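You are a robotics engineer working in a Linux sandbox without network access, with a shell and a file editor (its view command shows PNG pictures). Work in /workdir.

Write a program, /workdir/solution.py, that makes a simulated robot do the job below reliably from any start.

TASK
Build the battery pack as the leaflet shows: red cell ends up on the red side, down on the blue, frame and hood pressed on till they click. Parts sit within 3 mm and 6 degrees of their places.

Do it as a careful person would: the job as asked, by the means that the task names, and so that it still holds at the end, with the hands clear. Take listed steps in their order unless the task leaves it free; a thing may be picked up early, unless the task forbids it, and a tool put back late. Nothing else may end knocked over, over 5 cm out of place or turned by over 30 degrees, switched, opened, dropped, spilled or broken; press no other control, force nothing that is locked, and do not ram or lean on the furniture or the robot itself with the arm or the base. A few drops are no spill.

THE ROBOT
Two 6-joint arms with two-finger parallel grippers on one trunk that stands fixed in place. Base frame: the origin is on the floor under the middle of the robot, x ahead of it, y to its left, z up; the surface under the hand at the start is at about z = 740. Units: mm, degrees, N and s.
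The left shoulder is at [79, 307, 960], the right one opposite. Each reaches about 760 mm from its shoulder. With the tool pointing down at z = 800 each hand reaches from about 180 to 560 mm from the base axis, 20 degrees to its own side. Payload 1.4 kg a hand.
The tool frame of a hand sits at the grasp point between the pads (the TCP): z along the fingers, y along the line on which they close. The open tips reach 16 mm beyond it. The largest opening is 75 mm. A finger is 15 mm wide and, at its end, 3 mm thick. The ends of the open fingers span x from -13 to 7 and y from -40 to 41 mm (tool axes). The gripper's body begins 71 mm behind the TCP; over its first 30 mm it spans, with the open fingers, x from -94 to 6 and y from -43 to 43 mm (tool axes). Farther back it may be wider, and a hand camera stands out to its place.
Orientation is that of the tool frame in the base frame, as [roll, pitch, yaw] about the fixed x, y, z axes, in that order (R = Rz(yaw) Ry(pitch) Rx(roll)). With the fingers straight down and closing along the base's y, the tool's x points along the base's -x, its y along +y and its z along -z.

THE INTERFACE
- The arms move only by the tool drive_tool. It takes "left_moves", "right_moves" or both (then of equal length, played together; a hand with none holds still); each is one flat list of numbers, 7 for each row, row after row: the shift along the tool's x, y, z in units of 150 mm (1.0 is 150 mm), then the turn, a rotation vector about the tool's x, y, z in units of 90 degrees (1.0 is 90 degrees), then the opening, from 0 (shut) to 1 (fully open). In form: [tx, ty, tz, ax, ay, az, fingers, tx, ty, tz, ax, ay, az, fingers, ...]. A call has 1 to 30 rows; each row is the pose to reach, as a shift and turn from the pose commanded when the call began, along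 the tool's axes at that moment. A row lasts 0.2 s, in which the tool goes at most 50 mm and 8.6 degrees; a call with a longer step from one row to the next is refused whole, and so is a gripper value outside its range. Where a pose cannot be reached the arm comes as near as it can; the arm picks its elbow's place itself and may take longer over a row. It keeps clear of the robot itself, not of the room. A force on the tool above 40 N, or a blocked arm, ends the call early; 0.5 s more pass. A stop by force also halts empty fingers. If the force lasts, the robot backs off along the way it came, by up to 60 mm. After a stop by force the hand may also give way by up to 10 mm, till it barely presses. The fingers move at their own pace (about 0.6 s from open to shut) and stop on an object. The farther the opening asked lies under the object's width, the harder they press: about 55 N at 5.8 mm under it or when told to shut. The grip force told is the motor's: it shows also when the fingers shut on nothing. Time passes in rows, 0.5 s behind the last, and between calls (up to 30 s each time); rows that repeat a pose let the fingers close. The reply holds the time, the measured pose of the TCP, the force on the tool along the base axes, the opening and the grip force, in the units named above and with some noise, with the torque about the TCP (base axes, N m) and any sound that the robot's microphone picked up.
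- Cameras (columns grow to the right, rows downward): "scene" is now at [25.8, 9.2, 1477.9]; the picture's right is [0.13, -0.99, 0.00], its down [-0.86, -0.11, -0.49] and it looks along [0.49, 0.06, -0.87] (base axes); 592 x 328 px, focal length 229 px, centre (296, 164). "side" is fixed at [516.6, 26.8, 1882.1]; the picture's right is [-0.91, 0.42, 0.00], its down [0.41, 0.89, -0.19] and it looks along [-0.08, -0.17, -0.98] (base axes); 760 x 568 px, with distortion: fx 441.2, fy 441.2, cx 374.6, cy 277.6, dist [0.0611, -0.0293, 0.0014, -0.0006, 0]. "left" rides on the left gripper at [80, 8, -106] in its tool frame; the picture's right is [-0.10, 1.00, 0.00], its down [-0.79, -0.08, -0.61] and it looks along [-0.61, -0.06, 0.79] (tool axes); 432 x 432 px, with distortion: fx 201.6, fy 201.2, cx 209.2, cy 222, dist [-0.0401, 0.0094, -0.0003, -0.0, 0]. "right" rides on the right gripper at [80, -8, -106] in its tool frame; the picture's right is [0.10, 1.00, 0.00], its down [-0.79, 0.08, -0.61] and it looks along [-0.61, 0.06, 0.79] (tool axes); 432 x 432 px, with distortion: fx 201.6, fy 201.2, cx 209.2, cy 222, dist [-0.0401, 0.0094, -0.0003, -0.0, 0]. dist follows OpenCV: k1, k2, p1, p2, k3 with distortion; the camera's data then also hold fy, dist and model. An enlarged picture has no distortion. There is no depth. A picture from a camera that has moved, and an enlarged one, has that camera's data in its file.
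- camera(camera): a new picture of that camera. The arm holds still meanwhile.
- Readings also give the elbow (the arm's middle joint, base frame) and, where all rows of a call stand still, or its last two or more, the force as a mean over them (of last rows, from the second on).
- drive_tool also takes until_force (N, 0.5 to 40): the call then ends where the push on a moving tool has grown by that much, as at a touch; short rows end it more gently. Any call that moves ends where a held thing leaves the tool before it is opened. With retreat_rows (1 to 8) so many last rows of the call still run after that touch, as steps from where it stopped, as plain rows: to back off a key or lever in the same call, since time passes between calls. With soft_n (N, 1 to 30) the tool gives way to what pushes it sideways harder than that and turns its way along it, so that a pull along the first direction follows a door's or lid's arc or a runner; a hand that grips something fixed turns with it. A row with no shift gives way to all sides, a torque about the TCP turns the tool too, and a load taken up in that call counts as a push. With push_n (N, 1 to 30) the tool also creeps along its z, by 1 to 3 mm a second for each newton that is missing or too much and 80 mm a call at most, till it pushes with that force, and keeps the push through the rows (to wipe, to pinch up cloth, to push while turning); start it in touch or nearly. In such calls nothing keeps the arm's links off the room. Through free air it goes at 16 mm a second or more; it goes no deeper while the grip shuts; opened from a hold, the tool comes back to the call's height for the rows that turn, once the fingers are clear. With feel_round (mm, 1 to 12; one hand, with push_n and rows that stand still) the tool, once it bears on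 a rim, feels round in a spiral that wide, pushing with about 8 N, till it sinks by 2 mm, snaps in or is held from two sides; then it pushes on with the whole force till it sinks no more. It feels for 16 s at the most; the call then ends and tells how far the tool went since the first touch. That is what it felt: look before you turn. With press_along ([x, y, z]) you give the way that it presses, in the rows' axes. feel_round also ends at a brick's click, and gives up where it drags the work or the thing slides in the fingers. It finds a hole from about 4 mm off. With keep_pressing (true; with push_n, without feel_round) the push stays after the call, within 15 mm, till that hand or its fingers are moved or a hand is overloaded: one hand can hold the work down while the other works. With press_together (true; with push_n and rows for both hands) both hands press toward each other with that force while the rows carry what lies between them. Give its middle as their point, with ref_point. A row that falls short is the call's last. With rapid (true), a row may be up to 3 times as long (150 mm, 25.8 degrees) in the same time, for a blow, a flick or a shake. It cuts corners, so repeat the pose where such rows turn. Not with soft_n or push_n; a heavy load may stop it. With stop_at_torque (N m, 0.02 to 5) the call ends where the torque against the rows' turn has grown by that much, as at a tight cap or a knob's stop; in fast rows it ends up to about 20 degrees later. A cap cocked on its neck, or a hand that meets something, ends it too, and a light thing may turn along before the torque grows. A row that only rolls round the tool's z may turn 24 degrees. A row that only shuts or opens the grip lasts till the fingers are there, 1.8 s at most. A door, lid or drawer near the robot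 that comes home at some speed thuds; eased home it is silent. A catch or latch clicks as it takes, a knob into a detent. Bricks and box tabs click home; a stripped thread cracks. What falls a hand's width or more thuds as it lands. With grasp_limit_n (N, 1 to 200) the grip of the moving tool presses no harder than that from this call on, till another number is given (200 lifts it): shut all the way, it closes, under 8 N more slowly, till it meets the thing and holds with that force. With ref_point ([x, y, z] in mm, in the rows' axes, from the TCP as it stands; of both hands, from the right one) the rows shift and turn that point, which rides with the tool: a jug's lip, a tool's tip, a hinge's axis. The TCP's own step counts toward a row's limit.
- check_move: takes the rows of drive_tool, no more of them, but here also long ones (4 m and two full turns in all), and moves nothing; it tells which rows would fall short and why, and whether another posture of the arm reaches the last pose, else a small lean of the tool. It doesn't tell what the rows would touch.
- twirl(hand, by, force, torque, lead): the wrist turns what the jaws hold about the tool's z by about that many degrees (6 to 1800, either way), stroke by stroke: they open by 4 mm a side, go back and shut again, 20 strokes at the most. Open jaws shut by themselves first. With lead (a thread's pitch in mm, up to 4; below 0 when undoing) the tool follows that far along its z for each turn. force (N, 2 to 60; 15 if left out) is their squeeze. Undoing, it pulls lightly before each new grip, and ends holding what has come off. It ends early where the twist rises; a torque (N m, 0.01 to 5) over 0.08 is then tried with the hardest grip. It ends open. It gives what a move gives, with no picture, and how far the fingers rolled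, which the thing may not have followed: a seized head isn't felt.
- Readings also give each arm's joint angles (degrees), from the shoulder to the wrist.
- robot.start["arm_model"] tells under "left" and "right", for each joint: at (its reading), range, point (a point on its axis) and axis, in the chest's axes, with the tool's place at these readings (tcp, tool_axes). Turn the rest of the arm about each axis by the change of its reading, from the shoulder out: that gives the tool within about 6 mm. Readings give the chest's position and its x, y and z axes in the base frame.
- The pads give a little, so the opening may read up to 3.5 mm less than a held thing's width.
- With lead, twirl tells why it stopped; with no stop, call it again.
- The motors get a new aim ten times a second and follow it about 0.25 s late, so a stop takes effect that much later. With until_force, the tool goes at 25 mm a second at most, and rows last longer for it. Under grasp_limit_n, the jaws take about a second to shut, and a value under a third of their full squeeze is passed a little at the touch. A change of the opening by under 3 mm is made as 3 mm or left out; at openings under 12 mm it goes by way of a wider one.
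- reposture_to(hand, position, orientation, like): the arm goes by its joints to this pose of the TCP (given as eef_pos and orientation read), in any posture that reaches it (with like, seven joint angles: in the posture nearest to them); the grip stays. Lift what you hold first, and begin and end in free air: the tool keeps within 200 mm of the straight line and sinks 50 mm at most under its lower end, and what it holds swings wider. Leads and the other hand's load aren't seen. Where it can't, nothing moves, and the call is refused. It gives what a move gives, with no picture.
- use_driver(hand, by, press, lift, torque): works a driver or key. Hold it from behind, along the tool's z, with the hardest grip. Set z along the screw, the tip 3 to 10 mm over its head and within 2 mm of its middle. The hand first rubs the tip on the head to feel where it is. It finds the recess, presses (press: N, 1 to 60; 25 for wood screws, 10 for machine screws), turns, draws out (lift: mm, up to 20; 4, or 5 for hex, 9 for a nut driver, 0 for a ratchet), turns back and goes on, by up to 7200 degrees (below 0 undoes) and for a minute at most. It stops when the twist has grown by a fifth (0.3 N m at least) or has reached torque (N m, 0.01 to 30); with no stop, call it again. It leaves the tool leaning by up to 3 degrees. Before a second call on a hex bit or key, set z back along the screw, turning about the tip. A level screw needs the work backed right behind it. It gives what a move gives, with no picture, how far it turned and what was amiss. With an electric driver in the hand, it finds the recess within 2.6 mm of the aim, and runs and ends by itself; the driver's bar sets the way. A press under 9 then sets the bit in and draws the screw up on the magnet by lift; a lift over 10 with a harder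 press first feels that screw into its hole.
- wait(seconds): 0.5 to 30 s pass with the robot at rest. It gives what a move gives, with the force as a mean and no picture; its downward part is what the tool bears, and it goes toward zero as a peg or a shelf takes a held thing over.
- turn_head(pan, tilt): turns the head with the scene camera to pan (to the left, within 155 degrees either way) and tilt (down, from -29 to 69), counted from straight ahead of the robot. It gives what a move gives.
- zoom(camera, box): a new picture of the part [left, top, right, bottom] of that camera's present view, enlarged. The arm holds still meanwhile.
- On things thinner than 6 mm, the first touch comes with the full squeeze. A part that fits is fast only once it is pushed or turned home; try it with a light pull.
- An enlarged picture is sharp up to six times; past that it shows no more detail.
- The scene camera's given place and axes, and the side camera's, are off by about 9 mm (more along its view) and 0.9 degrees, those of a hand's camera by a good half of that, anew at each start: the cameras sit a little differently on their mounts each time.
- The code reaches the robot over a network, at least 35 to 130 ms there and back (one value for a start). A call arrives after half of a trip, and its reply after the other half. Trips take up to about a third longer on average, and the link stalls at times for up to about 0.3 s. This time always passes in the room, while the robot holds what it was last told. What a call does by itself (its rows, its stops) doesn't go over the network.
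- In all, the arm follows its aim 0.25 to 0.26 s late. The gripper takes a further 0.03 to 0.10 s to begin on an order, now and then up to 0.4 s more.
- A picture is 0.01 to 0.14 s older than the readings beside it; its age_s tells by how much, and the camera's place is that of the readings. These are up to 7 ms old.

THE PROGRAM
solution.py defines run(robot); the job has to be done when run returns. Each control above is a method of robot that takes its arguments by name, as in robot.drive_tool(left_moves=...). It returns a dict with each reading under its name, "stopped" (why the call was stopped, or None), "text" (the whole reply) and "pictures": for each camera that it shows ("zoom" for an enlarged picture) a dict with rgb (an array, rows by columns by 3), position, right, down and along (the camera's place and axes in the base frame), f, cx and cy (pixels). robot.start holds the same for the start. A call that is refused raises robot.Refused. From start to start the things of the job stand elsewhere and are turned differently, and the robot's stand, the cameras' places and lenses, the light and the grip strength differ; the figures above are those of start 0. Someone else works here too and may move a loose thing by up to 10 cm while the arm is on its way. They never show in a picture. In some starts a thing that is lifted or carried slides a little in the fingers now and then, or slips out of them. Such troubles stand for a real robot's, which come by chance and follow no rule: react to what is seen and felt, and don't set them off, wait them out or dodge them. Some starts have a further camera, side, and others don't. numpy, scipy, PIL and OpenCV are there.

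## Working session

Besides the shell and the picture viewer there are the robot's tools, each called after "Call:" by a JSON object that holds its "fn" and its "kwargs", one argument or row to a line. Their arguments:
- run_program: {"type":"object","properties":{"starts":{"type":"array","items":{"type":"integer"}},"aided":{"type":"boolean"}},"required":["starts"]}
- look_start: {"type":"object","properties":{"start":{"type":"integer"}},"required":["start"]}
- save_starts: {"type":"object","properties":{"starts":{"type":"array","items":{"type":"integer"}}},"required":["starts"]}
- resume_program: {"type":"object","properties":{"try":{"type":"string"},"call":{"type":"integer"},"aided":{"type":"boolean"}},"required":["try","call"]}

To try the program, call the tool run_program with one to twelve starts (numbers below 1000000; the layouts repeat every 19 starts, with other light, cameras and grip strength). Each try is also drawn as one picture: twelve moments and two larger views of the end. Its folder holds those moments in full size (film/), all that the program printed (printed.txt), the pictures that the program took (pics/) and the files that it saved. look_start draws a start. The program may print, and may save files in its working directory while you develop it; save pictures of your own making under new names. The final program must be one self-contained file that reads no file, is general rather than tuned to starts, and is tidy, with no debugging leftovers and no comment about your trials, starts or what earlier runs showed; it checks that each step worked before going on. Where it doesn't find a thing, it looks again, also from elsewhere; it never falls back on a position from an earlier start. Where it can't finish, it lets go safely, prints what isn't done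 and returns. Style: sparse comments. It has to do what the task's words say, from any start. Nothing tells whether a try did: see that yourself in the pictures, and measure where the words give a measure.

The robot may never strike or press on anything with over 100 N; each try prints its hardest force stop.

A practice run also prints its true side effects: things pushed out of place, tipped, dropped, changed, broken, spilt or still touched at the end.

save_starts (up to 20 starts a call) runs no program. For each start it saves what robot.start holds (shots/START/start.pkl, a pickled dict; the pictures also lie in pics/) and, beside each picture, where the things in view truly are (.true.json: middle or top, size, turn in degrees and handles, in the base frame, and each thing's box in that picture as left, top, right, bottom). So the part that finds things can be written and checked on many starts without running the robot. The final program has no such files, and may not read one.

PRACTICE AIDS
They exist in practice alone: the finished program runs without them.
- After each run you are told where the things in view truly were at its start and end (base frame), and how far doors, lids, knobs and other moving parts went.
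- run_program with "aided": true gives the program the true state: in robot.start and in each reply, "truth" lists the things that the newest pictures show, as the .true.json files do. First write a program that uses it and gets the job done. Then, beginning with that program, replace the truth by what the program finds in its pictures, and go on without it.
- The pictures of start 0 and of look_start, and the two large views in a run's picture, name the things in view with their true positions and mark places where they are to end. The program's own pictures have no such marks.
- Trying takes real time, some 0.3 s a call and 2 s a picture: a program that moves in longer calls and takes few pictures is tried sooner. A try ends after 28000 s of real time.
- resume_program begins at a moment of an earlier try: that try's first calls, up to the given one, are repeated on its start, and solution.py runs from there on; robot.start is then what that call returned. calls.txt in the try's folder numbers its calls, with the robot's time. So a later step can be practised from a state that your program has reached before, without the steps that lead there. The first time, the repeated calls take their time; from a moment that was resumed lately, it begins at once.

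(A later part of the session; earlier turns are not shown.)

```bash
cd /workdir && cat job.py
```

```text
from eyes import *  #dev

WITHIN = dict(plus=1.1, minus=1.1, frame=.9, red=.7, blue=.7, board=.9, hood=.8)
# Where the fingertips press on a part: height over its underside, and their opening.
PRESSES = dict(plus=(70, 6), minus=(70, 6), frame=(12, 23), red=(8, 70), blue=(8, 70), board=(18.8, 3), hood=(83, 60))
SNAPPING = ('frame', 'hood')
PATIENCE = 14


class Job(Workplace):
    def __init__(self, robot):
        super().__init__(robot)
        self.seating, self.heard = None, 0

    def servo(self, arm, goal, point, look, within, height, turn, tries=4):
        """Look and correct till the tool's point stands within so many mm of its place in goal()."""
        for attempt in range(tries + 1):
            look()
            error = apply(goal(), point()) - apply(arm.tcp, point())
            twisted = norm(untwist(inv(arm.tcp) @ goal())[3:])
            log('   servo', error, twisted)  #dev
            if norm(error[:2]) < within * (1 + .1 * attempt) and abs(error[2]) < 1.3 * height and twisted < 1.7 * turn:
                return
            if attempt >= 2 and norm(error) > 8:
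                raise Trouble('something is in the way of the %s hand' % arm.name)
            if attempt < tries:
                arm.nudge(goal(), point(), height, turn)

    def check_hold(self, arm):
        if not any(self.observe(arm, [arm.held], doubt)[0] for doubt in (6, 16)):
            raise Trouble('the %s does not sit in the fingers' % NAMES[arm.held.kind])

    def inspect(self, arm, thing):
        """Look at a thing on the bench from some way off; tells whether that could be done."""
        T = self.overlook(arm, thing.centre)
        if T is not None:
            self.travel(arm, T, 75)
            if not self.observe(arm, [thing], 18)[0]:
                raise Trouble('the %s is not where it was' % NAMES[thing.kind])
        return T is not None

    def take(self, thing, hop):
        arm = hop.arm
        log('TAKE', thing.kind, arm.name, 'final' if hop.final else 'tow' if hop.tow else 'stage', 'q', ik(arm.foot, hop.source @ hop.grip)[0], 'cost', hop.cost, now)  #dev
        turn = inv(thing.T) @ hop.source
        inspected = thing.kind == 'hood' and self.inspect(arm, thing)

        def goal(up, out=1):
            return shift(0, 0, up) @ thing.T @ turn @ shift(*hop.entry * out) @ hop.grip

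        def look(doubt=3):
            if not (self.observe(arm, [thing], doubt)[0] or doubt < 9 and self.observe(arm, [thing], 9)[0] or inspected):
                raise Trouble('the %s is not where it was' % NAMES[thing.kind])
        self.travel(arm, goal(LIFT), hop.gap)
        look(12 if inspected else 18)
        for up in (22, 0) if hop.entry.any() else (22,):
            arm.glide(goal(up), 6)
            self.servo(arm, lambda: goal(up), lambda: PAD[1], look, 2, 3, 1.5)
        arm.hop = hop
        arm.glide(goal(0, 0), 4)
        self.servo(arm, lambda: goal(0, 0), lambda: PAD[1], look, 1.4, .7 if thing.kind == 'frame' else 1.3, 1.2)
        thing.T = hop.source = thing.T @ turn
        arm.hold = inv(thing.T) @ arm.tcp
        arm.set_fingers(0)
        log('  gripped', arm.width, hop.width)  #dev
        if not -min(4, hop.width * .45) < arm.width - hop.width + 1 < 4 + 2 * hop.tow:
            raise Trouble('the fingers missed the %s' % NAMES[thing.kind])
        arm.held, arm.hold, arm.gripped = thing, arm.hold if hop.tow else inv(thing.T) @ arm.tcp, arm.width
        self.forget(HOLD, (2, 2, 2, 2, 3, 2))
        arm.glide(shift(0, 0, LIFT) @ arm.tcp, 6, free=False)
        if not hop.tow:
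            self.check_hold(arm)

    def watch(self, arm, height):
        """Bring the arm to where its camera sees the top of the pack; gives the arm, or None."""
        T = self.beside(arm, self.vantage, apply(self.base.T, (0, 0, height)))
        if T is None:
            return None
        if norm(T[:3, 3] - arm.tcp[:3, 3]) > 40:
            self.move(arm, T, 75)
            log('WATCH', inv(self.base.T) @ arm.tcp @ arm.mount[:, 3], arm.q)  #dev
        return arm if self.observe(arm, [self.base], 14)[0] else None

    def look_at_pack(self, arm, watcher, doubt=3):
        base, held = self.observe(arm, [self.base, arm.held], doubt) if arm.held.kind != 'hood' else (False, False)
        if not held:
            self.check_hold(arm)
        if not (watcher and all(self.observe(watcher, [self.base, arm.held], doubt)) or base):
            if doubt > 14:
                raise Trouble('the base is not seen')
            self.look_at_pack(arm, watcher, 20)

    def let_go(self, arm, opening):
        hop, arm.held, arm.hop = arm.hop, None, None
        arm.set_fingers(opening)
        if hop.entry.any():
            arm.glide(arm.tcp @ shift(*hop.grip[:3, :3].T @ hop.entry), 4, free=False)
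        arm.glide(shift(0, 0, 30) @ arm.tcp, 5, free=False)

    def set_down(self, arm, target):
        thing, tow = arm.held, arm.hop.tow
        self.travel(arm, shift(0, 0, LIFT) @ target @ arm.hold)
        if not tow and arm.hold is not arm.hop.grip:
            self.observe(arm, [thing], 8)
        arm.glide(shift(0, 0, 8) @ target @ arm.hold, 6, free=not tow)
        arm.glide(shift(0, 0, 0 if tow else -3) @ target @ arm.hold, 2, free=False)
        if not tow:
            arm.push(1, inv(arm.hold)[:3, 3])
        self.carry_on()
        log('  down', untwist(inv(target) @ thing.T), arm.width)  #dev
        thing.T = shift(*(thing.T - target)[:2, 3], 0) @ target
        self.let_go(arm, arm.hop.gap)
        if not tow:
            self.observe(arm, [thing], 10)

    def insert(self, thing, hop, seat):
        arm, (hover, mouth, release) = hop.arm, HEIGHTS[thing.kind]
        within_pack = inv(self.base.T) @ hop.target
        cell = thing.kind in CELLS
        aside = np.array([np.sign(seat[0, 3]) * 2.5 * cell, 0])

        def goal(z, off):
            return self.base.T @ shift(*off, z - release) @ within_pack @ arm.hold

        def point():
            return inv(arm.hold)[:3, 3]

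        def height():
            return apply(inv(self.base.T) @ arm.tcp, point())[2]

        def poised(off):
            return shift(*arm.downhill(point())[0] * -np.clip(height() - mouth, 2.5, 4.5)) @ goal(mouth, off)

        def look(doubt=3):
            self.look_at_pack(arm, watcher, doubt)

        def is_in():
            look()
            log('  inserted', untwist(inv(self.base.T @ within_pack) @ thing.T), arm.force)  #dev
            astray = norm((inv(self.base.T @ within_pack) @ thing.T)[:2, 3])
            return height() < release + min((mouth - release) * .55, 8) and astray < 3.5
        log('INSERT', thing.kind, 'q', ik(arm.foot, goal(mouth, aside))[0], now)  #dev
        self.travel(arm, goal(hover, aside))
        self.seating, self.heard = thing, self.clicks()
        watcher = None if cell else self.watch(self.other(arm), mouth)
        look(14)
        last = goal(release, (0, 0))[None]
        if arm.reach(last)[1][0] < 2 or self.clearance(arm, last, np.array([arm.width + 4]), thing, False)[0] < -2.5:
            raise Trouble('the %s has shifted too far in the fingers' % NAMES[thing.kind])
        for z in (hover - 3, mouth + 11) if hover - mouth > 20 else ():
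            arm.glide(goal(z, aside), 5, free=z > mouth + 11)
            self.servo(arm, lambda: goal(z, aside), point, look, 1.8, 2.5, .8, 0 if cell and z < hover - 3 else 3)
        for off in ((0, 0), (0, 0), (.7, 0), (-.7, 0), (0, .7), (0, -.7)):
            arm.glide(poised(off), 3)
            self.servo(arm, lambda: poised(off), point, look, WITHIN[thing.kind], 1.2, .6, 7)
            arm.sink(point(), height() - mouth + 3)
            log('  sunk', height() - mouth)  #dev
            if mouth - release > 10:
                arm.glide(goal(release, off), 3, free=False)
            for force in (1, 2.5):
                if height() > release + 2:
                    arm.push(force, point())
            if is_in():
                self.let_go(arm, arm.width + 8)
                self.loose.remove(thing)
                return self.settle(watcher or arm)
            arm.glide(goal(mouth + 7, off), 4, free=False)
            look()
        raise Trouble('the %s does not go in' % NAMES[thing.kind])

    def misfit(self, arm, thing, seat):
        """Pose of a part against its seat, or None if it is not seen there."""
        thing.T, most = self.base.T @ seat, HEIGHTS[thing.kind][1] - seat[2, 3] + 2
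        view = arm.look(self.frame_points([self.base, thing], 8))
        self.placed.append(thing)
        self.locate(arm, view, self.base, 5)
        self.placed.remove(thing)
        seen, quality, _ = self.find(arm, view, thing, 2.5, [[shift(0, 0, z) @ thing.T for z in np.arange(0, most, 2.5)]])
        n = snap('seated', view, [(thing.shape, seen, self.occluders(arm, view, thing))])  #dev
        error = untwist(inv(thing.T) @ view.cam @ seen)
        log('  seated', n, thing.kind, quality, error)  #dev
        return error if quality > .35 else None

    def press(self, thing, proud, forces):
        """Press on a part with the fingertips, with these forces in turn till it clicks; gives the arm that did it."""
        top, width = PRESSES[thing.kind]
        yaw = np.arctan2(self.base.T[1, 0], self.base.T[0, 0]) / DEG
        swings = range(-60, 61, 10) if thing.kind in CELLS else (0,) if thing.kind in ('red', 'blue') else (-10, 0, 10)
        cost, arm, T = self.fingertips(thing, apply(thing.T, (0, 0, top + proud)), yaw + np.array(swings), width)
        if np.isinf(cost):
            raise Trouble('no hand reaches the %s to press it' % NAMES[thing.kind])
        T = inv(self.base.T) @ T

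        def goal(up):
            return self.base.T @ shift(0, 0, up) @ T

        def look(doubt=3):
            self.observe(arm, [self.base], doubt)
        log('PRESS', thing.kind, arm.name, ik(arm.foot, goal(0))[0], now)  #dev
        thing.T = shift(0, 0, proud) @ thing.T
        self.travel(arm, goal(25), width)
        look(8)
        arm.glide(goal(6), 4)
        self.servo(arm, lambda: goal(6), lambda: PAD[1], look, 2, 2.5, 1.5, 3)
        arm.glide(goal(0), 3, free=False)
        for force in forces:
            if self.clicks() == self.heard:
                try:
                    arm.push(force, PAD[1])
                except Trouble:
                    break
        arm.glide(goal(25), 5, free=False)
        return arm

    def clicks(self):
        return sum(arm.clicks for arm in self.arms)

    def settle(self, eye):
        """Press the part that was let go over the pack home where it needs that, and see that it sits."""
        thing, seat = self.seating, self.todo[0][1]
        for attempt in range(5):
            error = self.misfit(eye, thing, seat)
            if error is None:
                break
            if abs(error[2]) < 1.8 and (thing.kind not in SNAPPING or self.clicks() > self.heard):
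                if thing.kind in CELLS or thing.kind == 'frame':
                    self.base.shape = self.base.shape.joined(thing.shape, seat[:3, 3])
                else:
                    self.placed.append(thing)
                self.seating = None
                self.todo.pop(0)
                return
            if attempt == 4:
                break
            self.placed.append(thing)
            forces = (2, 18, 25) if attempt == 0 else (2, 25 + 3.5 * attempt)
            eye = self.press(thing, max(error[2], 0), forces if thing.kind in SNAPPING else (3 + 2 * attempt,))
            if thing.kind not in CELLS:
                eye = self.watch(self.other(eye), HEIGHTS[thing.kind][1]) or self.watch(eye, HEIGHTS[thing.kind][1]) or eye
            self.placed.remove(thing)
        raise Trouble('the %s does not sit in its place' % NAMES[thing.kind])

    def choose(self, kind, seat):
        things = [t for t in self.loose if t.kind == kind]
        if not things:
            raise Trouble('the %s is not seen' % NAMES[kind])
        for depth in (0, 2):
            hops = [(t, self.plan(t, seat, depth)) for t in things]
            hops = [(t, hop) for t, hop in hops if hop]
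            if hops:
                return min(hops, key=lambda c: c[1].cost + 1.5 * c[1].arm.parked)
        raise Trouble('no grip reaches the %s' % NAMES[kind])

    def step(self):
        """One carry toward the next seat."""
        kind, seat = self.todo[0]
        thing, hop = self.choose(kind, seat)
        self.take(thing, hop)
        if hop.final:
            self.insert(thing, hop, seat)
        else:
            self.set_down(hop.arm, hop.target)

    def withdraw(self):
        """Lift the hands clear, put down what they hold, and park them."""
        for arm in self.arms:
            if arm.held and arm.width < .5 * arm.gripped:
                self.loose.remove(arm.held)
                arm.held = None
            if arm.hop and not arm.held:
                self.let_go(arm, arm.hop.gap)
            elif self.base and not arm.parked and arm.tcp[2, 3] < TABLE + 190:
                arm.glide(shift(0, 0, 35) @ arm.tcp, 5, free=False)
            if arm.unsure and self.base:
                arm.jump(arm.q)
        for arm in sorted(self.arms, key=lambda each: not each.held):
            if arm.held:
                self.seating = None
                self.set_down(arm, self.way_down(arm))
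            self.park(arm)

    def regroup(self):
        """From any state: hands out of the way, and a fresh look at everything."""
        if self.seating and self.seating not in self.placed and not any(arm.held for arm in self.arms):
            self.placed.append(self.seating)
        self.withdraw()
        self.survey()
        if not self.base:
            raise Trouble('the base is not seen')
        for arm in self.arms:
            if not (arm.calibrated and self.sighted):
                self.calibrate(arm)
        if not self.sighted:
            raise Trouble('the hand cameras do not see the base')
        if self.seating:
            thing = self.seating
            eye = self.watch(self.arms[int(self.base.T[1, 3] < 0)], HEIGHTS[thing.kind][1])
            self.placed.remove(thing)
            if eye and sum(t.kind == thing.kind for t in self.loose) < sum(kind == thing.kind for kind, _ in self.todo):
                self.settle(eye)
            self.seating = None

    def build(self):
        skipped, self.todo = self.todo[:SKIP], self.todo[SKIP:]  #dev
        if FROM:  #dev
            S = Survey(View(stitch(*pickle.load(open('/workdir/runs/%s/survey0.pkl' % FROM, 'rb')))))  #dev
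            self.base, self.walls, self.bench = S.find_base(), S.walls, cv2.convexHull(S.xy[S.bench].astype(np.float32))  #dev
        for kind, seat in skipped:  #dev
            if kind in CELLS or kind == 'frame': self.base.shape = self.base.shape.joined(SHAPES[kind], seat[:3, 3])  #dev
            else: self.placed.append(Thing(kind, self.base.T @ seat))  #dev
        lost, moves = True, 0
        while self.todo and moves < PATIENCE:
            left = len(self.todo)
            if left <= STOP: break  #dev
            try:
                if lost:
                    self.regroup()
                lost = False
                if len(self.todo) == left:
                    self.step()
            except (Trouble, self.robot.Refused) as trouble:
                log('TROUBLE', trouble, now)  #dev
                lost = True
            moves = moves + 1 if len(self.todo) == left else 0
        try:
            self.withdraw()
        except (Trouble, self.robot.Refused) as trouble:
            print('Setback:', trouble)
        log('END', len(self.todo), now, time.time() - T0)  #dev
        print('Not done: ' + ', '.join(NAMES[kind] for kind, _ in self.todo) if self.todo else 'The pack is built.')


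def run(robot):
    Job(robot).build()
```

```bash
cd /workdir && cat parts.py survey.py
```

```text
from vis import *  #dev

# Part frames: x across, y along, z up from the underside. The pack's frame lies on the bench, blue side at +x.
POCKETS = [(x, y) for x in (-13, 13) for y in (-26, 0, 26)]
PINS = [(x, y) for x in (-13, 13) for y in (-44, 44)]
STUD = 24.
CELLS, FLAT = ('plus', 'minus'), ('frame', 'red', 'blue', 'board')


def circle(x, y, r, zs, n=12):
    return np.array([(x + r * np.cos(a), y + r * np.sin(a), z) for z in zs for a in np.arange(n) * 2 * np.pi / n])


def border(x, y, z):
    return np.r_[grid((-x, x), np.linspace(-y, y, 9), z), grid(np.linspace(-x, x, 5), (-y, y), z)]


def base_shape():
    s = Shape()
    s.box(-54.1, 54.1, -84.2, 84.2, 0, 10, 't', 6)
    s.box(-34.9, -28.5, -56, 56, 14.2, 33.8)
    s.box(28.5, 34.9, -56, 56, 14.2, 33.8, 'tv')
    s.box(-28.5, 28.5, -55, 55, 10, 33, '')
    s.box(-28.4, 28.4, -50, 50, 33.8, 43.7, 'tv')
    for x, y in POCKETS:
        s.ring(x, y, 43.7, 10.9, 18)
    for k in (-1, 1):
        s.rod(0, 13 * k, 5, 43.7, 71)
        s.ring(0, 13 * k, 72, 4.4, 10)
        s.line((-43.5, 64.5 * k, 19.5), (43.5, 64.5 * k, 19.5), 6)
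        s.box(-43.5, 43.5, 57 * k, 64.5 * k, 10, 19.5, '')
        for j in (-1, 1):
            s.box(36 * k, 43.5 * k, 16 * j, 64.5 * j, 10, 19.5, '')
            s.line((43.5 * k, 16 * j, 19.5), (43.5 * k, 64.5 * j, 19.5), 6)
    s.paint('black', .5, grid(range(-24, 25, 8), range(-45, 46, 9), 44))
    s.paint('red', .5, grid((-34, -31), range(-52, 53, 8), 33.8))
    s.paint('red', -.3, border(47, 70, 12))
    return s


def cell_shape(red_up):
    s = Shape()
    red, plain, way = (70, 0, 1) if red_up else (0, 70, -1)
    s.rod(0, 0, 10.55, 1, 69)
    for z, r, n in ((.1, 9.9, 24), (0, 8.7, 16), (55.7, 10.55, 28), (63.9, 10.55, 28), (69.9, 9.8, 24), (70, 4.6, 10)):
        s.ring(0, 0, plain + way * z, r, n)
    body, cap = circle(0, 0, 8, plain + way * np.arange(12, 48, 5)), circle(0, 0, 9, [red - 3 * way])
    s.paint('green', .7 if red_up else 1., body, body * (1, 1, 0) / 8)
    s.paint('green', -.2, circle(0, 0, 5, [plain]), (0, 0, -way))
    s.paint('red', -.7, circle(0, 0, 7.5, [plain]), (0, 0, -way))
    if red_up:
        s.paint('red', .3, cap, cap * (1, 1, 0) / 9)
        s.paint('red', .2, circle(0, 0, 7.5, [red]))
    return s


def frame_shape():
    s = Shape()
    s.box(-28.5, 28.5, -50, 50, 0, 12)
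    for x, y in POCKETS:
        s.ring(x, y, 12, 12.3, 20)
    for x, y in PINS:
        s.rod(x, y, 2, 12, 18)
        s.ring(x, y, 19, 1.2, 6)
    s.paint('white', 1, np.r_[border(26, 47, 12), grid(0, (-40, -13, 13, 40), 12)])
    s.paint('white', -.5, border(39, 60, 6))
    s.paint('white', -.5, [(x, y, 6) for x, y in POCKETS])
    return s


def bar_shape(colour, r):
    s = Shape()
    s.box(-10, 10, -49.5, 49.5, 0, 8)
    s.rect(-4.1, 4.1, -35.6, 35.6, 8)
    for y in (-44, 44):
        s.ring(0, y, 8, 2.9, 10)
    s.rod(0, STUD, r, 8, 26.5)
    s.ring(0, STUD, 28, r - 1.5, 14)
    s.ring(0, STUD, 26.5, r, 14)
    s.paint(colour, 1, border(7.5, 47, 8))
    s.paint(colour, -.7, border(18, 58, 4))
    s.paint('yellow', .15, [(0, STUD, z) for z in (16, 20, 24, 28)])
    return s


def board_shape():
    s = Shape()
    s.box(-24, 24, -36, 36, 0, 3)
    s.box(-10.9, 10.9, -6.8, 6.8, 3, 18.8, gap=2)
    s.rect(-8, 8, -4, 4, 18.8, 2)
    for x, y, r, colour in ((-13, STUD, 7.5, 'red'), (13, -STUD, 6, 'blue')):
        s.ring(x, y, 3, r, 16)
        s.ring(x, y, 3, r + 2.9, 20)
        s.paint(colour, .2, circle(x, y, r + 1.5, [3]))
    s.paint('green', .7, border(22, 34, 3))
    s.paint('green', -.6, border(30, 42, 2))
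    s.paint('white', .1, border(9.5, 5.5, 18.8))
    return s


def hood_shape():
    s = Shape()
    s.box(-32.5, 32.5, -54, 54, 0, 83, gap=3)
    s.box(-5.3, 5.3, -21.8, 21.8, 83, 99, gap=2)
    for k in (-1, 1):
        s.paint('clear', .4, grid(31 * k, np.linspace(-50, 50, 7), np.linspace(4, 79, 5)), (k, 0, 0))
        s.paint('clear', .2, grid(np.linspace(-29, 29, 5), 52 * k, np.linspace(4, 79, 5)), (0, k, 0))
    s.paint('black', .2, grid(0, range(-16, 17, 4), 98))
    s.paint('black', -.2, grid(0, range(-16, 17, 4), -15), (0, 0, -1))
    return s


def holder_shape():
    s = Shape()
    s.box(-50, 50, -75, 75, 0, 22, gap=4)
    s.paint('yellow', 1, np.r_[border(47, 72, 22), border(8, 65, 22)])
    s.paint('yellow', -.7, border(66, 90, 11))
    return s


def finger_section(z):
    """Back edge (x) and thickness of a finger at this z of the tool."""
    return np.interp(z, (-60, -18.7, 16), (-72, -36.8, -5.2)), np.interp(z, (-60, -31.7, -11.4, 16), (25, 15.8, 7.5, 2.9))


def finger_outline(width):
    s = Shape()
    flank = [(5.4, 3.06, 14.5), (5.6, 7.48, -11.35), (5.8, 15.78, -31.66)]
    inner = [(4.2, 3.95, -36.66), (7.1, .18, 3.34), (5.3, 0, 16), (-5.2, 0, 16), (-17.2, 0, 3.34), (-36.8, 1.25, -18.66)]
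    for k in (-1, 1):
        for chain, gap in ((flank, 2), (inner, 2.5), ([(5.3, 0, 16), (5.3, 2, 16)], .4)):
            chain = (np.array(chain) + (0, width / 2, 0)) * (1, k, 1)
            for a, b in zip(chain, chain[1:]):
                s.line(a, b, gap)
    return s


def gripper_shape(width, whole=False):
    s = Shape()
    s.box(-94, 8, -60, 60, -100, -58, '')
    if whole:
        s.box(-90, 2, -46, 46, -260, -100, '')
        s.box(0, 105, -28, 28, -128, -84, '')
    levels = (16.5, 12, 7, 1, -6, -13, -21, -30, -40, -50, -60)
    for z1, z0 in zip(levels, levels[1:]):
        back, thick = finger_section(z0)
        for k in (-1, 1):
            s.box(back, 7, k * width / 2, k * (width / 2 + thick), z0, z1, '')
    return s


SHAPES = dict(base=base_shape(), plus=cell_shape(True), minus=cell_shape(False), frame=frame_shape(),
              red=bar_shape('red', 6), blue=bar_shape('blue', 4.5), board=board_shape(), hood=hood_shape(),
              holder=holder_shape())
NAMES = dict(plus='cell with its red end up', minus='cell with its red end down', frame='frame', red='red bus bar',
             blue='blue bus bar', board='circuit board', hood='hood')
SEATS = ([('minus', shift(13, y, 14)) for y in (0, -26, 26)] + [('plus', shift(-13, y, 14)) for y in (0, -26, 26)] +
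         [('frame', shift(0, 0, 72)), ('blue', pose(rz(180), (13, 0, 84))), ('red', shift(-13, 0, 84)),
          ('board', shift(0, 0, 92)), ('hood', shift(0, 0, 34))])
UPRIGHT, CELL_LYING, HOOD_LYING = pose(), pose(ry(90), (-35, 0, 10.5)), pose(ry(90), (-41.5, 0, 32.5))
HOOD_ON_END = pose(rx(90), (0, 41.5, 54))


def symmetries(kind):
    return np.array([pose(rz(a)) for a in range(0, 360, 10 if kind in CELLS else 180 if kind in ('frame', 'hood') else 360)])


class Thing:
    def __init__(self, kind, T, shape=None):
        self.kind, self.T, self.shape = kind, T, shape or SHAPES[kind]
        self.rough = T  # where the head camera saw it; None once a hand camera has
        self.middle = np.mean(self.shape.bounds(), 0)

    @property
    def centre(self):
        return apply(self.T, self.middle)
from parts import *  #dev


def stitch(full, tiles):
    """One large picture from enlarged parts of the head camera's view."""
    f = tiles[0]['f']
    k = f / full['f']
    size = tuple(np.round(np.array(full['rgb'].shape[1::-1]) * k).astype(int))
    coarse = cv2.resize(full['rgb'], size, interpolation=cv2.INTER_LINEAR).astype(np.float32)
    out, cx, cy = coarse.copy(), full['cx'] * k, full['cy'] * k
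    for tile in tiles:
        s = f / tile['f']
        M = np.array([[s, 0, cx - tile['cx'] * s], [0, s, cy - tile['cy'] * s]])
        part = cv2.warpAffine(tile['rgb'].astype(np.float32), M, size, borderValue=(-1e4,) * 3)
        ok = part[..., 0] >= 0
        out[ok] = part[ok] * np.median((coarse[ok] + 1) / (part[ok] + 1), axis=0)
    return dict(full, rgb=np.clip(out, 0, 255).astype(np.uint8), f=f, cx=cx, cy=cy)


def spread_out(spots, yaws, rest):
    poses = np.tile([pose(rz(a), (0, 0, TABLE)) @ rest for a in yaws], (len(spots), 1, 1, 1))
    poses[..., :2, 3] += np.asarray(spots)[:, None]
    return poses.reshape(-1, 4, 4)


def loose(T, along, yaw, firm=.3, tilt=.3):
    """Spread of a pose that may slide and turn on the bench, in the thing's own axes."""
    up = np.abs(T[2, :3]) > .7
    return np.r_[np.where(up, firm, along), np.where(up, yaw, tilt)]


class Survey:
    """What one picture shows on the bench."""
    STEP = 4.
    # kind, way of resting, colour, height of that colour, size, turns to try, least score
    SOUGHT = [('holder', UPRIGHT, 'yellow', 22, 90, range(0, 180, 4), .55),
              ('frame', UPRIGHT, 'white', 12, 60, range(0, 180, 4), .5),
              ('board', UPRIGHT, 'green', 3, 50, range(0, 360, 6), .45),
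              ('red', UPRIGHT, 'red', 8, 50, range(0, 360, 4), .55),
              ('blue', UPRIGHT, 'blue', 8, 50, range(0, 360, 4), .55),
              ('hood', HOOD_LYING, 'clear', 32, 70, range(0, 360, 10), .5),
              ('hood', UPRIGHT, 'clear', 42, 70, range(0, 180, 10), .5),
              ('hood', HOOD_ON_END, 'clear', 54, 70, range(0, 360, 10), .5),
              ('plus', UPRIGHT, 'green', 30, 20, [0], .55),
              ('minus', UPRIGHT, 'green', 45, 20, [0], .5),
              ('plus', CELL_LYING, 'green', 12, 30, range(0, 360, 10), .7)]

    def __init__(self, view):
        self.view, self.eye = view, inv(view.cam)
        xs, ys = np.arange(130, 900, self.STEP), np.arange(-800, 820, self.STEP)
        self.xy = grid(xs, ys, 0)[:, :2].reshape(len(xs), -1, 2)
        middle = (np.abs(self.xy - (400, 0)) < (170, 400)).all(2) & (self.plan(view.level, 0) > 0)
        self.maps = view.colours(np.median(self.plan(view.img, 0)[middle], axis=0))
        bare = cv2.morphologyEx((self.plan(self.maps['bench'], 0) > .5).astype(np.uint8), cv2.MORPH_OPEN, np.ones((5, 5)))
        label = cv2.connectedComponents(bare, connectivity=4)[1]
        self.bare = label == np.bincount(label[label > 0]).argmax()
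        self.walls = self.find_leaflet() + self.find_bins()
        hull = cv2.convexHull(cv2.findNonZero(self.bare.astype(np.uint8)))
        self.bench = cv2.fillConvexPoly(np.zeros_like(bare), hull, 1) > 0
        for wall in self.walls:
            self.bench &= ~self.covered(wall, 0)

    def plan(self, img, z):
        """The picture as a plan of the level z over the bench."""
        uv = self.view.pixel(apply(self.eye, np.dstack([self.xy, np.full(self.xy.shape[:2], TABLE + z)])))
        return (self.view.sample(img, uv).T * self.view.inside(uv, 0).T).T

    def covered(self, thing, z):
        X = np.c_[self.xy.reshape(-1, 2), np.full(self.xy[..., 0].size, TABLE + z)]
        eye = self.view.cam[:3, 3]
        beyond = eye + (X - eye) * (eye[2] - TABLE + 9) / (eye[2] - TABLE - z)
        back = inv(thing.T)
        return thing.shape.hides(apply(back, eye), apply(back, beyond), 2).reshape(self.xy.shape[:2])

    def blobs(self, colour, least):
        mask = cv2.morphologyEx((self.plan(self.maps[colour], 0) > .4).astype(np.uint8), cv2.MORPH_CLOSE, np.ones((3, 3)))
        n, label, stats, _ = cv2.connectedComponentsWithStats(mask)
        return [self.xy[label == i] for i in range(1, n) if stats[i, 4] * self.STEP ** 2 > least]

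    def find_leaflet(self):
        found = [b for b in self.blobs('white', 7000) if b[:, 0].max() > 880 and abs(b[:, 1].mean()) < 450]
        if not found:
            return []
        blob = max(found, key=len)
        foot = np.array([(blob[blob[:, 1] == y, 0].min(), y) for y in np.unique(blob[:, 1])])
        slope, x0 = max(((s, x - s * y) for s in np.arange(-.3, .3, .01) for x, y in foot[::6]),
                        key=lambda line: (np.abs(foot[:, 0] - line[0] * foot[:, 1] - line[1]) < 5).sum())
        ys = foot[np.abs(foot[:, 0] - slope * foot[:, 1] - x0) < 7, 1]
        middle, half = (ys.min() + ys.max()) / 2, max(np.ptp(ys) / 2, 420 - np.ptp(ys) / 2) + 4
        s = Shape()
        s.box(0, 200, -half, half, -10, 300, '')
        return [Thing('wall', pose(rz(-np.arctan(slope) / DEG) @ ry(24), (x0 + slope * middle, middle, TABLE)), s)]

    def find_bins(self):
        walls = []
        for side in (-1, 1):
            found = [b for b in self.blobs('blue', 4000) if side * b[:, 1].mean() > 250]
            if found:
                blob = np.vstack(found)
                x, y = np.percentile(blob[:, 0], .5) - 4, side * (np.percentile(side * blob[:, 1], 1) - 4)
                s = Shape()
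                for back, top in ((0, 85), (20, 175), (120, 240)):
                    s.box(0, 500, side * back, side * 350, 0, top, '')
                walls.append(Thing('wall', shift(x, y, TABLE), s))
        return walls

    def search(self, kind, rest, colour, height, size, yaws, least, taken, count):
        """The best places for one way that a part can rest, each with its score."""
        shape, k = SHAPES[kind], int(size / self.STEP) | 1
        level = self.plan(self.maps[colour], height)
        dense = cv2.blur(level, (k, k)) * self.bench * (cv2.blur(level, (31, 31)) < (.4 if kind in CELLS else 2))
        for other in taken:
            dense = dense * ~self.covered(other, height)
        peak = (dense > .08) & (dense > (.35 if kind in CELLS else .75) * cv2.dilate(dense, np.ones((k, k))))
        spots = self.xy[peak][np.argsort(-dense[peak])[:1500]]
        if not len(spots):
            return []
        poses, found = spread_out(spots, yaws, rest), []
        score = np.concatenate([painted(self.view, self.maps, shape, self.eye @ poses[i:i + 4000])
                                for i in range(0, len(poses), 4000)])
        spots, turn = np.repeat(spots, len(yaws), 0), np.arange(len(score)) % len(yaws)
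        while len(found) < count and score.max() > least:
            near = norm(spots - spots[score.argmax()]) < size * .7
            sectors = [turn // 3 == j for j in range(len(yaws) // 3)] if kind == 'hood' else [True]
            found.append(max((self.fit(kind, poses[np.where(near & sector, score, -1).argmax()]) for sector in sectors),
                             key=lambda c: c[0]))
            score[near] = -1
        return found

    def fit(self, kind, rest):
        shape, T = SHAPES[kind], self.eye @ rest
        T = slide(self.view, shape, [T], 14 if kind == 'hood' else 6)
        ray = apply(self.view.cam, T[:3, 3]) - self.view.cam[:3, 3]
        T = self.eye @ pose(rest[:3, :3], self.view.cam[:3, 3] + ray * (rest[2, 3] - self.view.cam[2, 3]) / ray[2])
        T, quality, _ = refine(self.view, shape, T, loose(rest, 6, 6), reach=(6, 4, 3))
        thing = Thing(kind, self.view.cam @ T)
        thing.note = (quality, painted(self.view, self.maps, shape, T[None])[0])  #dev
        score = quality + min(1, painted(self.view, self.maps, shape, T[None])[0])
        return score * (quality > (.45 if kind in CELLS else .25)), thing

    def find_base(self):
        found = self.search('base', UPRIGHT, 'black', 44, 60, range(-180, 180, 6), .6, [], 1)
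        return found[0][1] if found and found[0][0] > 1 else None

    def find_parts(self, kinds, taken):
        """The holder and the listed parts, as far as they are seen outside the things already taken."""
        wanted, found, candidates = list(kinds) + ['holder'], [], []
        for kind, *how in self.SOUGHT:
            if kind in wanted or kind in CELLS and set(CELLS) & set(wanted):
                candidates += self.search(kind, *how, taken, 12 if kind in CELLS else 1)
        self.all = candidates  #dev
        for score, thing in sorted(candidates, key=lambda c: (c[1].kind in CELLS and lean(c[1].T) > 45, -c[0])):
            rivals = [t for t in found if t.kind != 'holder' and thing.kind != 'holder']
            least = 1.1 if thing.kind not in CELLS else 1.45 if lean(thing.T) > 45 else 1.2
            if score < least or any(self.overlap(thing, rival) for rival in rivals):
                continue
            if thing.kind == 'plus' and lean(thing.T) > 45 and 'minus' in wanted:
                thing = Thing('minus', thing.T @ pose(rx(180), (0, 0, 70)))
            if thing.kind in wanted:
                wanted.remove(thing.kind)
                found.append(thing)
        for holder in (t for t in found if t.kind == 'holder'):
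            for cell in found:
                if cell.kind in CELLS and holder.shape.distance(apply(inv(holder.T), cell.T[:3, 3])) < 2:
                    ray = self.view.cam[:3, 3] - cell.T[:3, 3]
                    cell.T = cell.rough = shift(*ray * 4 / ray[2]) @ cell.T
        return found

    def overlap(self, thing, other):
        back, eye = inv(other.T), self.view.cam[:3, 3]
        return other.shape.hides(apply(back, eye), apply(back, [eye + (thing.centre - eye) * 1.2]), 0)[0]
```

```bash
cd /workdir && cat vis.py; cat build.py trace_.py tp.py ed.py sm.py lg
```

```text
from kin import *  #dev


class Shape:
    """Boxes and upright rods, with the edges and colours that a picture shows of them."""

    def __init__(self):
        self.points, self.tangents, self.boxes, self.rods, self.paints = [], [], [], [], []

    def paint(self, colour, weight, points, normals=(0, 0, 1)):
        points = np.array(points, float)
        self.paints.append((colour, weight, points, np.broadcast_to(normals, points.shape)))

    def line(self, a, b, gap=2.5):
        a, b = np.array(a, float), np.array(b, float)
        n = max(1, int(norm(b - a) / gap + .37))
        self.points += list(a + np.outer((np.arange(n) + .5) / n, b - a))
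        self.tangents += [(b - a) / norm(b - a)] * n

    def rect(self, x0, x1, y0, y1, z, gap=2.5):
        corners = [(x0, y0, z), (x1, y0, z), (x1, y1, z), (x0, y1, z)]
        for i in range(4):
            self.line(corners[i - 1], corners[i], gap)

    def ring(self, x, y, z, r, n=24):
        for a in np.arange(n) * 2 * np.pi / n:
            self.points.append(np.array([x + r * np.cos(a), y + r * np.sin(a), z]))
            self.tangents.append(np.array([-np.sin(a), np.cos(a), 0]))

    def box(self, x0, x1, y0, y1, z0, z1, edges='tbv', gap=2.5):
        """edges: those of the top (t), of the bottom (b) and the vertical ones (v)."""
        self.boxes.append(np.array([[min(x0, x1), min(y0, y1), z0], [max(x0, x1), max(y0, y1), z1]], float))
        if 't' in edges:
            self.rect(x0, x1, y0, y1, z1, gap)
        if 'b' in edges:
            self.rect(x0, x1, y0, y1, z0, gap)
        if 'v' in edges:
            for x, y, _ in grid((x0, x1), (y0, y1), 0):
                self.line((x, y, z0), (x, y, z1), gap * .7)

    def rod(self, x, y, r, z0, z1):
        self.rods.append((x, y, r, z0, z1))

    def joined(self, other, at):
        """This shape with another one standing at that point."""
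        s = Shape()
        s.points, s.tangents = self.points + [p + at for p in other.points], self.tangents + other.tangents
        s.boxes += self.boxes + [box + at for box in other.boxes]
        s.rods = self.rods + [tuple(np.add(rod, (at[0], at[1], 0, at[2], at[2]))) for rod in other.rods]
        return s

    def edges(self, eye):
        points, tangents = list(self.points), list(self.tangents)
        for x, y, r, z0, z1 in self.rods:
            d = eye[:2] - (x, y)
            middle, half = np.arctan2(d[1], d[0]), np.arccos(min(1, r / norm(d)))
            n = int((z1 - z0) / 1.7 + .37)
            for a in (middle - half, middle + half):
                points += [(x + r * np.cos(a), y + r * np.sin(a), z0 + (z1 - z0) * (k + .5) / n) for k in range(n)]
                tangents += [(0, 0, 1.)] * n
        return np.array(points), np.array(tangents)

    def hides(self, eye, P, grow=-.25):
        d = P - eye
        d = np.where(np.abs(d) < 1e-9, 1e-9, d)
        end = 1 - (.8 + 2 * max(grow, 0)) / norm(d)
        out = np.zeros(len(P), bool)
        for lo, hi in self.boxes:
            a, b = (lo - grow - eye) / d, (hi + grow - eye) / d
            out |= np.maximum(np.minimum(a, b).max(1), 0) < np.minimum(np.maximum(a, b).min(1), end)
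        A = (d[:, :2] ** 2).sum(1)
        for x, y, r, z0, z1 in self.rods:
            e = eye[:2] - (x, y)
            B = d[:, :2] @ e
            s = np.sqrt(np.maximum(B * B - A * (e @ e - (r + grow) ** 2), 0))
            a, b = (z0 - grow - eye[2]) / d[:, 2], (z1 + grow - eye[2]) / d[:, 2]
            enter = np.maximum(np.maximum((-B - s) / A, np.minimum(a, b)), 0)
            out |= enter < np.minimum(np.minimum((s - B) / A, np.maximum(a, b)), end)
        return out

    def distance(self, P):
        gaps = [np.maximum(lo - P, P - hi) for lo, hi in self.boxes]
        gaps += [np.stack([norm(P[..., :2] - (x, y)) - r, np.maximum(z0 - P[..., 2], P[..., 2] - z1)], -1)
                 for x, y, r, z0, z1 in self.rods]
        return np.min([norm(np.maximum(d, 0)) + np.minimum(d.max(-1), 0) for d in gaps], 0)

    def bounds(self):
        corners = self.boxes + [np.array([[x - r, y - r, z0], [x + r, y + r, z1]]) for x, y, r, z0, z1 in self.rods]
        return np.min(corners, (0, 1)), np.max(corners, (0, 1))

    def corners(self):
        return grid(*np.transpose(self.bounds()))


def ramp(x, lo, hi):
    return np.clip((x - lo) / (hi - lo), 0, 1).astype(np.float32)


def camera_pose(picture):
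    u, _, v = np.linalg.svd(np.array([picture['right'], picture['down'], picture['along']]).T)
    return pose(u @ v, picture['position'])


class View:
    def __init__(self, picture):
        self.rgb, self.f, self.centre = picture['rgb'], picture['f'], np.array([picture['cx'], picture['cy']]) - .5
        self.cam = camera_pose(picture)
        self.size = np.array(self.rgb.shape[1::-1])
        self.img = cv2.GaussianBlur(self.rgb.astype(np.float32), (0, 0), .9)
        self.gx = cv2.Sobel(self.img, cv2.CV_32F, 1, 0, scale=.125)
        self.gy = cv2.Sobel(self.img, cv2.CV_32F, 0, 1, scale=.125)
        self.level = cv2.GaussianBlur(self.img.mean(2), (0, 0), 2) + 25
        self.edge_maps = []

    def colours(self, bench):
        """How much each pixel looks like each colour, given the colour of the bench top."""
        r, g, b = np.moveaxis(self.img / bench.astype(np.float32) + .08, 2, 0)
        s = (r + g + b) / 3
        grey = ramp((np.maximum(np.maximum(r, g), b) - np.minimum(np.minimum(r, g), b)) / s, .42, .28)
        tint = (b - r) / s
        return dict(red=ramp((r - 1.25 * np.maximum(g, b)) / s, .15, .5),
                    blue=ramp((b - np.maximum(r, g)) / s, .22, .5),
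                    green=ramp((g - r) / s, .12, .3) * ramp((g - b) / s, -.1, 0),
                    yellow=ramp((g - b) / s, .3, .55) * ramp((r - g) / s, 0, .15),
                    white=ramp(s, 1.35, 1.7) * grey, black=ramp(s, .75, .6) * grey,
                    clear=ramp(tint, .05, .13) * ramp(tint, .55, .4) * ramp((b - g) / s, -.01, .04),
                    bench=ramp(np.hypot(r - g, b - g) / s, .13, .08) * ramp(s, .55, .65) * ramp(s, 1.6, 1.45))

    def pixel(self, X):
        return X[..., :2] / np.maximum(X[..., 2:], 1) * self.f + self.centre

    def inside(self, uv, rim=3):
        return ((uv > rim) & (uv < self.size - 1 - rim)).all(-1)

    @staticmethod
    def sample(img, uv):
        uv = uv.astype(np.float32)
        return cv2.remap(img, uv[..., 0], uv[..., 1], cv2.INTER_LINEAR, borderMode=cv2.BORDER_REPLICATE)

    @staticmethod
    def strength(across, along, level):
        w = np.maximum(across - 1.5 * along - .6, 0) / level
        return w * w / (w * w + .045 ** 2)

    def peaks(self, uv, n, reach):
        """Offsets and strengths of the edges that cross each normal."""
        s = np.arange(-reach - 1, reach + 2.)
        t = n[:, ::-1] * (-1, 1)
        at = uv[:, None] + s[None, :, None] * n[:, None]
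        gx = sum(self.sample(self.gx, at + k * t[:, None]) for k in (-1.5, 0, 1.5)) / 3
        gy = sum(self.sample(self.gy, at + k * t[:, None]) for k in (-1.5, 0, 1.5)) / 3
        across, along = (norm(gx * d[:, None, :1] + gy * d[:, None, 1:]) for d in (n, t))
        a, b, c = across[:, :-2], across[:, 1:-1], across[:, 2:]
        top = (b > a) & (b >= c) & self.inside(at[:, 1:-1])
        return (s[1:-1] + top * .5 * (a - c) / np.minimum(a - 2 * b + c, -1e-6),
                top * self.strength(across, along, self.sample(self.level, at))[:, 1:-1])

    def edge_map(self, k):
        """Nearness of edges whose normal points the k-th of eight ways."""
        for a in np.arange(len(self.edge_maps), 8) * np.pi / 8:
            c, s = np.float32(np.cos(a)), np.float32(np.sin(a))
            w = self.strength(norm(self.gx * c + self.gy * s), norm(self.gy * c - self.gx * s), self.level)
            w = cv2.GaussianBlur(cv2.dilate(w, np.ones((3, 3))), (0, 0), 1.2)
            self.edge_maps.append(w - .5 * cv2.GaussianBlur(w, (0, 0), 7))
        return self.edge_maps[k]


def painted(view, maps, shape, poses):
    """How well the colours in the picture agree with the shape at each of these poses (camera frame)."""
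    total = np.zeros(len(poses))
    for colour, weight, P, N in shape.paints:
        turned = poses[:, :3, :3].transpose(0, 2, 1)
        X = P @ turned + poses[:, None, :3, 3]
        uv = view.pixel(X)
        u, v = np.moveaxis(np.clip(np.round(uv), 0, view.size - 1).astype(int), 2, 0)
        seen = (((N @ turned) * X).sum(2) < -.15 * norm(X)) & view.inside(uv, 0)
        total += weight * ((maps[colour][v, u] * seen).sum(1) + .2) / (seen.sum(1) + .5)
    return total


def visible(view, shape, T, others=()):
    """Edge points of the shape at T (camera frame) that nothing hides, with their pixels and normals."""
    eye = inv(T)[:3, 3]
    P, tangents = shape.edges(eye)
    X = apply(T, P)
    uv = view.pixel(X)
    t = view.pixel(X + .1 * tangents @ T[:3, :3].T) - uv
    ok = (X[:, 2] > 20) & view.inside(uv) & (norm(t) * X[:, 2] > .025 * view.f) & ~shape.hides(eye, P)
    for other, at in others:
        ok[ok] = ~other.hides(inv(at)[:3, 3], apply(inv(at), X[ok]), .4)
    return P[ok], uv[ok], (t[ok] / norm(t[ok])[:, None])[:, ::-1] * (-1, 1)


def match(offsets, strengths, guess, sigma):
    k = strengths * np.exp(-.5 * ((offsets - guess[:, None]) / sigma) ** 2)
    total = k.sum(1) + 1e-9
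    return (k * offsets).sum(1) / total, total / (total + .15)


def refine(view, shape, T, spread, others=(), reach=(8, 4, 3), prior=None):
    """Fit a pose to the picture's edges; spread is how far (mm, degrees) it may lie from the prior.

    Gives the pose, the share of the edges that were found, and the information matrix of the fit.
    """
    prior = T if prior is None else prior
    stiff = np.diag(1 / np.square(spread))
    for r in reach:
        P, uv, n = visible(view, shape, T, others)
        if len(P) < 12:
            return T, 0., stiff
        offsets, strengths = view.peaks(uv, n, r)
        X = apply(T, P)
        slope = np.c_[n, -(n * X[:, :2]).sum(1) / X[:, 2]] * view.f / X[:, 2:] @ T[:3, :3]
        J, x, x0 = np.c_[slope, np.cross(P, slope) * DEG], np.zeros(6), untwist(inv(T) @ prior)
        for sigma in np.geomspace(r * .55, max(.8, r * .2), 6):
            target, weight = match(offsets, strengths, J @ x, sigma)
            weighted = J.T * weight / (4 * sigma ** 2)
            information = weighted @ J + stiff
            x = np.linalg.solve(information, weighted @ target + stiff @ x0)
        T = T @ twist(x)
    return T, float(match(offsets, strengths, J @ x, 1.)[1].mean()), information


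def slide(view, shape, poses, span, others=()):
    """Of these poses, each slid across the picture by up to span pixels, the one whose edges agree best."""
    span = int(np.clip(span, 3, 150))
    pad = span + 1
    maps = [np.pad(view.edge_map(k), pad) for k in range(8)]
    g = np.arange(-span, span + 1) / span
    bias = 1 - .1 * (g[:, None] ** 2 + g ** 2)
    best = (0, poses[0])
    for T in poses:
        P, uv, n = visible(view, shape, T, others)
        if len(P) < 12:
            continue
        ways = np.round(np.arctan2(n[:, 1], n[:, 0]) / np.pi * 8).astype(int) % 8
        total = bias * sum(maps[k][v:v + 2 * span + 1, u:u + 2 * span + 1]
                           for (u, v), k in zip(np.round(uv).astype(int) + 1, ways)) / (len(P) + 20)
        v, u = np.unravel_index(total.argmax(), total.shape)
        if total[v, u] > best[0]:
            step = np.array([u - span, v - span, 0]) * apply(T, P)[:, 2].mean() / view.f
            best = (total[v, u], shift(*step) @ T)
    return best[1]
import sys,re
final=len(sys.argv)>1 and sys.argv[1]=='final'
out=[]
for m in 'kin vis parts survey plan arm eyes job'.split():
    lines=open(f'/workdir/{m}.py').read().split('\n')
    lines=[l for l in lines if not re.match(r'from \w+ import \*  #dev',l) and not (final and l.endswith('#dev'))]
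    out.append('\n'.join(lines).strip('\n'))
    if m=='kin' and not final: out.append("import sys,glob;sys.path.insert(0,'/workdir')\nfrom trace_ import *\nSTOP=SKIP=FROM=0\n"+';'.join(sys.argv[2:]))
open('/workdir/solution.py','w').write('\n\n\n'.join(out)+'\n')
import numpy as np,os,pickle,time
from dev import draw
from PIL import Image
_log=open('log.txt','w');_n=[0];T0=time.time();now=[0]
def log(*a,level=1):
    a=[('%.2f'%x if isinstance(x,(float,np.floating)) else x) for x in a]
    print(*a,file=_log,flush=True)
def snap(tag,view,items):
    _n[0]+=1;os.makedirs('s',exist_ok=True);Image.fromarray(draw(view,items,1.25)).save('s/%03d_%s.jpg'%(_n[0],tag),quality=88);return _n[0]
KNOWN=('time_s','left_','right_','chest','head ','right joints','left joints','stops so far')
def extra(r):
    now[0]=r['time_s']
    for l in r['text'].split('\n'):
        if l and not l.startswith(KNOWN): log('  TEXT',r['time_s'],l[:300])
from plan import *
from dev import *
class A:
    def __init__(s,side): s.side=side;s.foot=np.array([60,300*side,960.]);s.hand=Hand((80,8*side,-106));s.name='L' if side>0 else 'R';s.tcp=fk(s.foot,np.array([85*side,-10,80,75,0,0.]));s.parked=True
    def azimuth(s,p): return np.arctan2(p[1]-300*s.side,p[0]-60)/DEG
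    def reach(s,T): return ik(s.foot,T)
def world(s):
    P=Planner();P.arms=[A(1),A(-1)];tr=truth(s);P.base=[t for t in tr if t.kind=='base'][0];P.loose=[t for t in tr if t.kind!='base'];bx,by=P.base.T[:2,3]
    w=Shape();w.box(0,200,-214,214,-10,300,'');P.walls=[Thing('wall',pose(ry(24),(bx+110,by,740)),w)]
    for side in(-1,1):
        w=Shape()
        for back,top in ((0,85),(20,175),(120,240)): w.box(0,500,side*back,side*350,0,top,'')
        P.walls.append(Thing('wall',shift(bx-114,by+side*521,740),w))
    P.bench=np.array([(bx-510,by-690),(900,by-690),(900,by+690),(bx-510,by+690)],np.float32)
    return P
def tl(T): return int(round(np.arctan2(T[:2,2]@-T[:2,0]/max(norm(T[:2,0]),1e-6) if abs(T[2,0])<.99 else -T[2,0],-T[2,2])/DEG))
if __name__=='__main__':
  for s in map(int,sys.argv[1:]):
    P=world(s);out=[];t0=time.time()
    for kind,seat in SEATS:
        c=[t for t in P.loose if t.kind==kind]
        if not c: out.append(kind+':none');continue
        hops=[(P.plan(t,seat,0),t) for t in c];hops=[h for h in hops if h[0]]
        t=min(hops,key=lambda h:h[0].cost)[1] if hops else c[0];txt=''
        for k in range(5):
            h=P.plan(t,seat)
            if not h: txt+='FAIL'+str(np.round(t.centre[:2]).astype(int));break
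            txt+=f'{h.arm.name}{tl(h.source@h.grip) if not h.tow else ("W" if h.width<5 else "H")+str(np.round(ik(h.arm.foot,h.source@h.grip)[0]).astype(int).tolist())+str(np.round(ik(h.arm.foot,h.target@h.grip)[0]).astype(int).tolist())}';t.T=h.target
            if h.final: txt+=f'({h.cost:.0f})';break
            txt+='>'
        P.loose.remove(t);t.T=P.base.T@seat;P.placed.append(t);out.append(kind[:2]+':'+txt)
    print(s,'%.0fs'%(time.time()-t0),' '.join(out),flush=True)
def sub(fn,a,b,cnt=1):
    s=open('/workdir/'+fn).read()
    assert a in s,(fn,a)
    open('/workdir/'+fn,'w').write(s.replace(a,b,cnt))
def between(fn,a,b,new):
    s=open('/workdir/'+fn).read();i=s.index(a);j=s.index(b,i) if b else len(s)
    open('/workdir/'+fn,'w').write(s[:i]+new+s[j:])
"""sm.py RUN : one line per start"""
import sys,glob,re
for d in sorted(glob.glob('/workdir/runs/%s_*'%sys.argv[1]),key=lambda d:int(d.split('start')[1])):
    L=open(d+'/log.txt').read().split('\n');out=[];cur=''
    for l in L:
        if l.startswith('TAKE'): w=l.split();out.append(w[1][:2]+w[2][0].upper()+('' if w[3]=='final' else 'T>' if w[3]=='tow' else '>'))
        elif l.startswith('  TEXT'): cur=cur[-300:]+l
        elif l.startswith('PRESS'): out[-1]+='P'
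        elif l.startswith('  sunk'): out[-1]+='.'
        elif l.startswith('  SLIP'): out[-1]+='~'
        elif l.startswith('  GATE'): out[-1]+='g'
        elif l.startswith('TROUBLE'):
            t=('DROP' if 'left the tool' in cur else 'BLOCK' if 'blocked' in cur else 'FORCE') if 'stopped' in l else re.sub(r'the |\[.*','',l[8:]).strip();cur=''
            t='[%s]'%t
            if out and out[-1].startswith(t): out[-1]+='+'
            else: out.append(t)
        elif l.startswith('END'): out.append(l)
    print(d.split('start')[1]+':',' '.join(out))
#!/bin/bash
# lg RUN [from-pattern] : compact log
f=$(ls -d /workdir/runs/$1* | tail -1)/log.txt
if [ -n "$2" ]; then sed -n "/$2/,\$p" $f; else cat $f; fi | grep -v "${V:-offset\|  mv \|LAG}" | sed 's/  */ /g;s/\[ /[/g' | cut -c1-170
```

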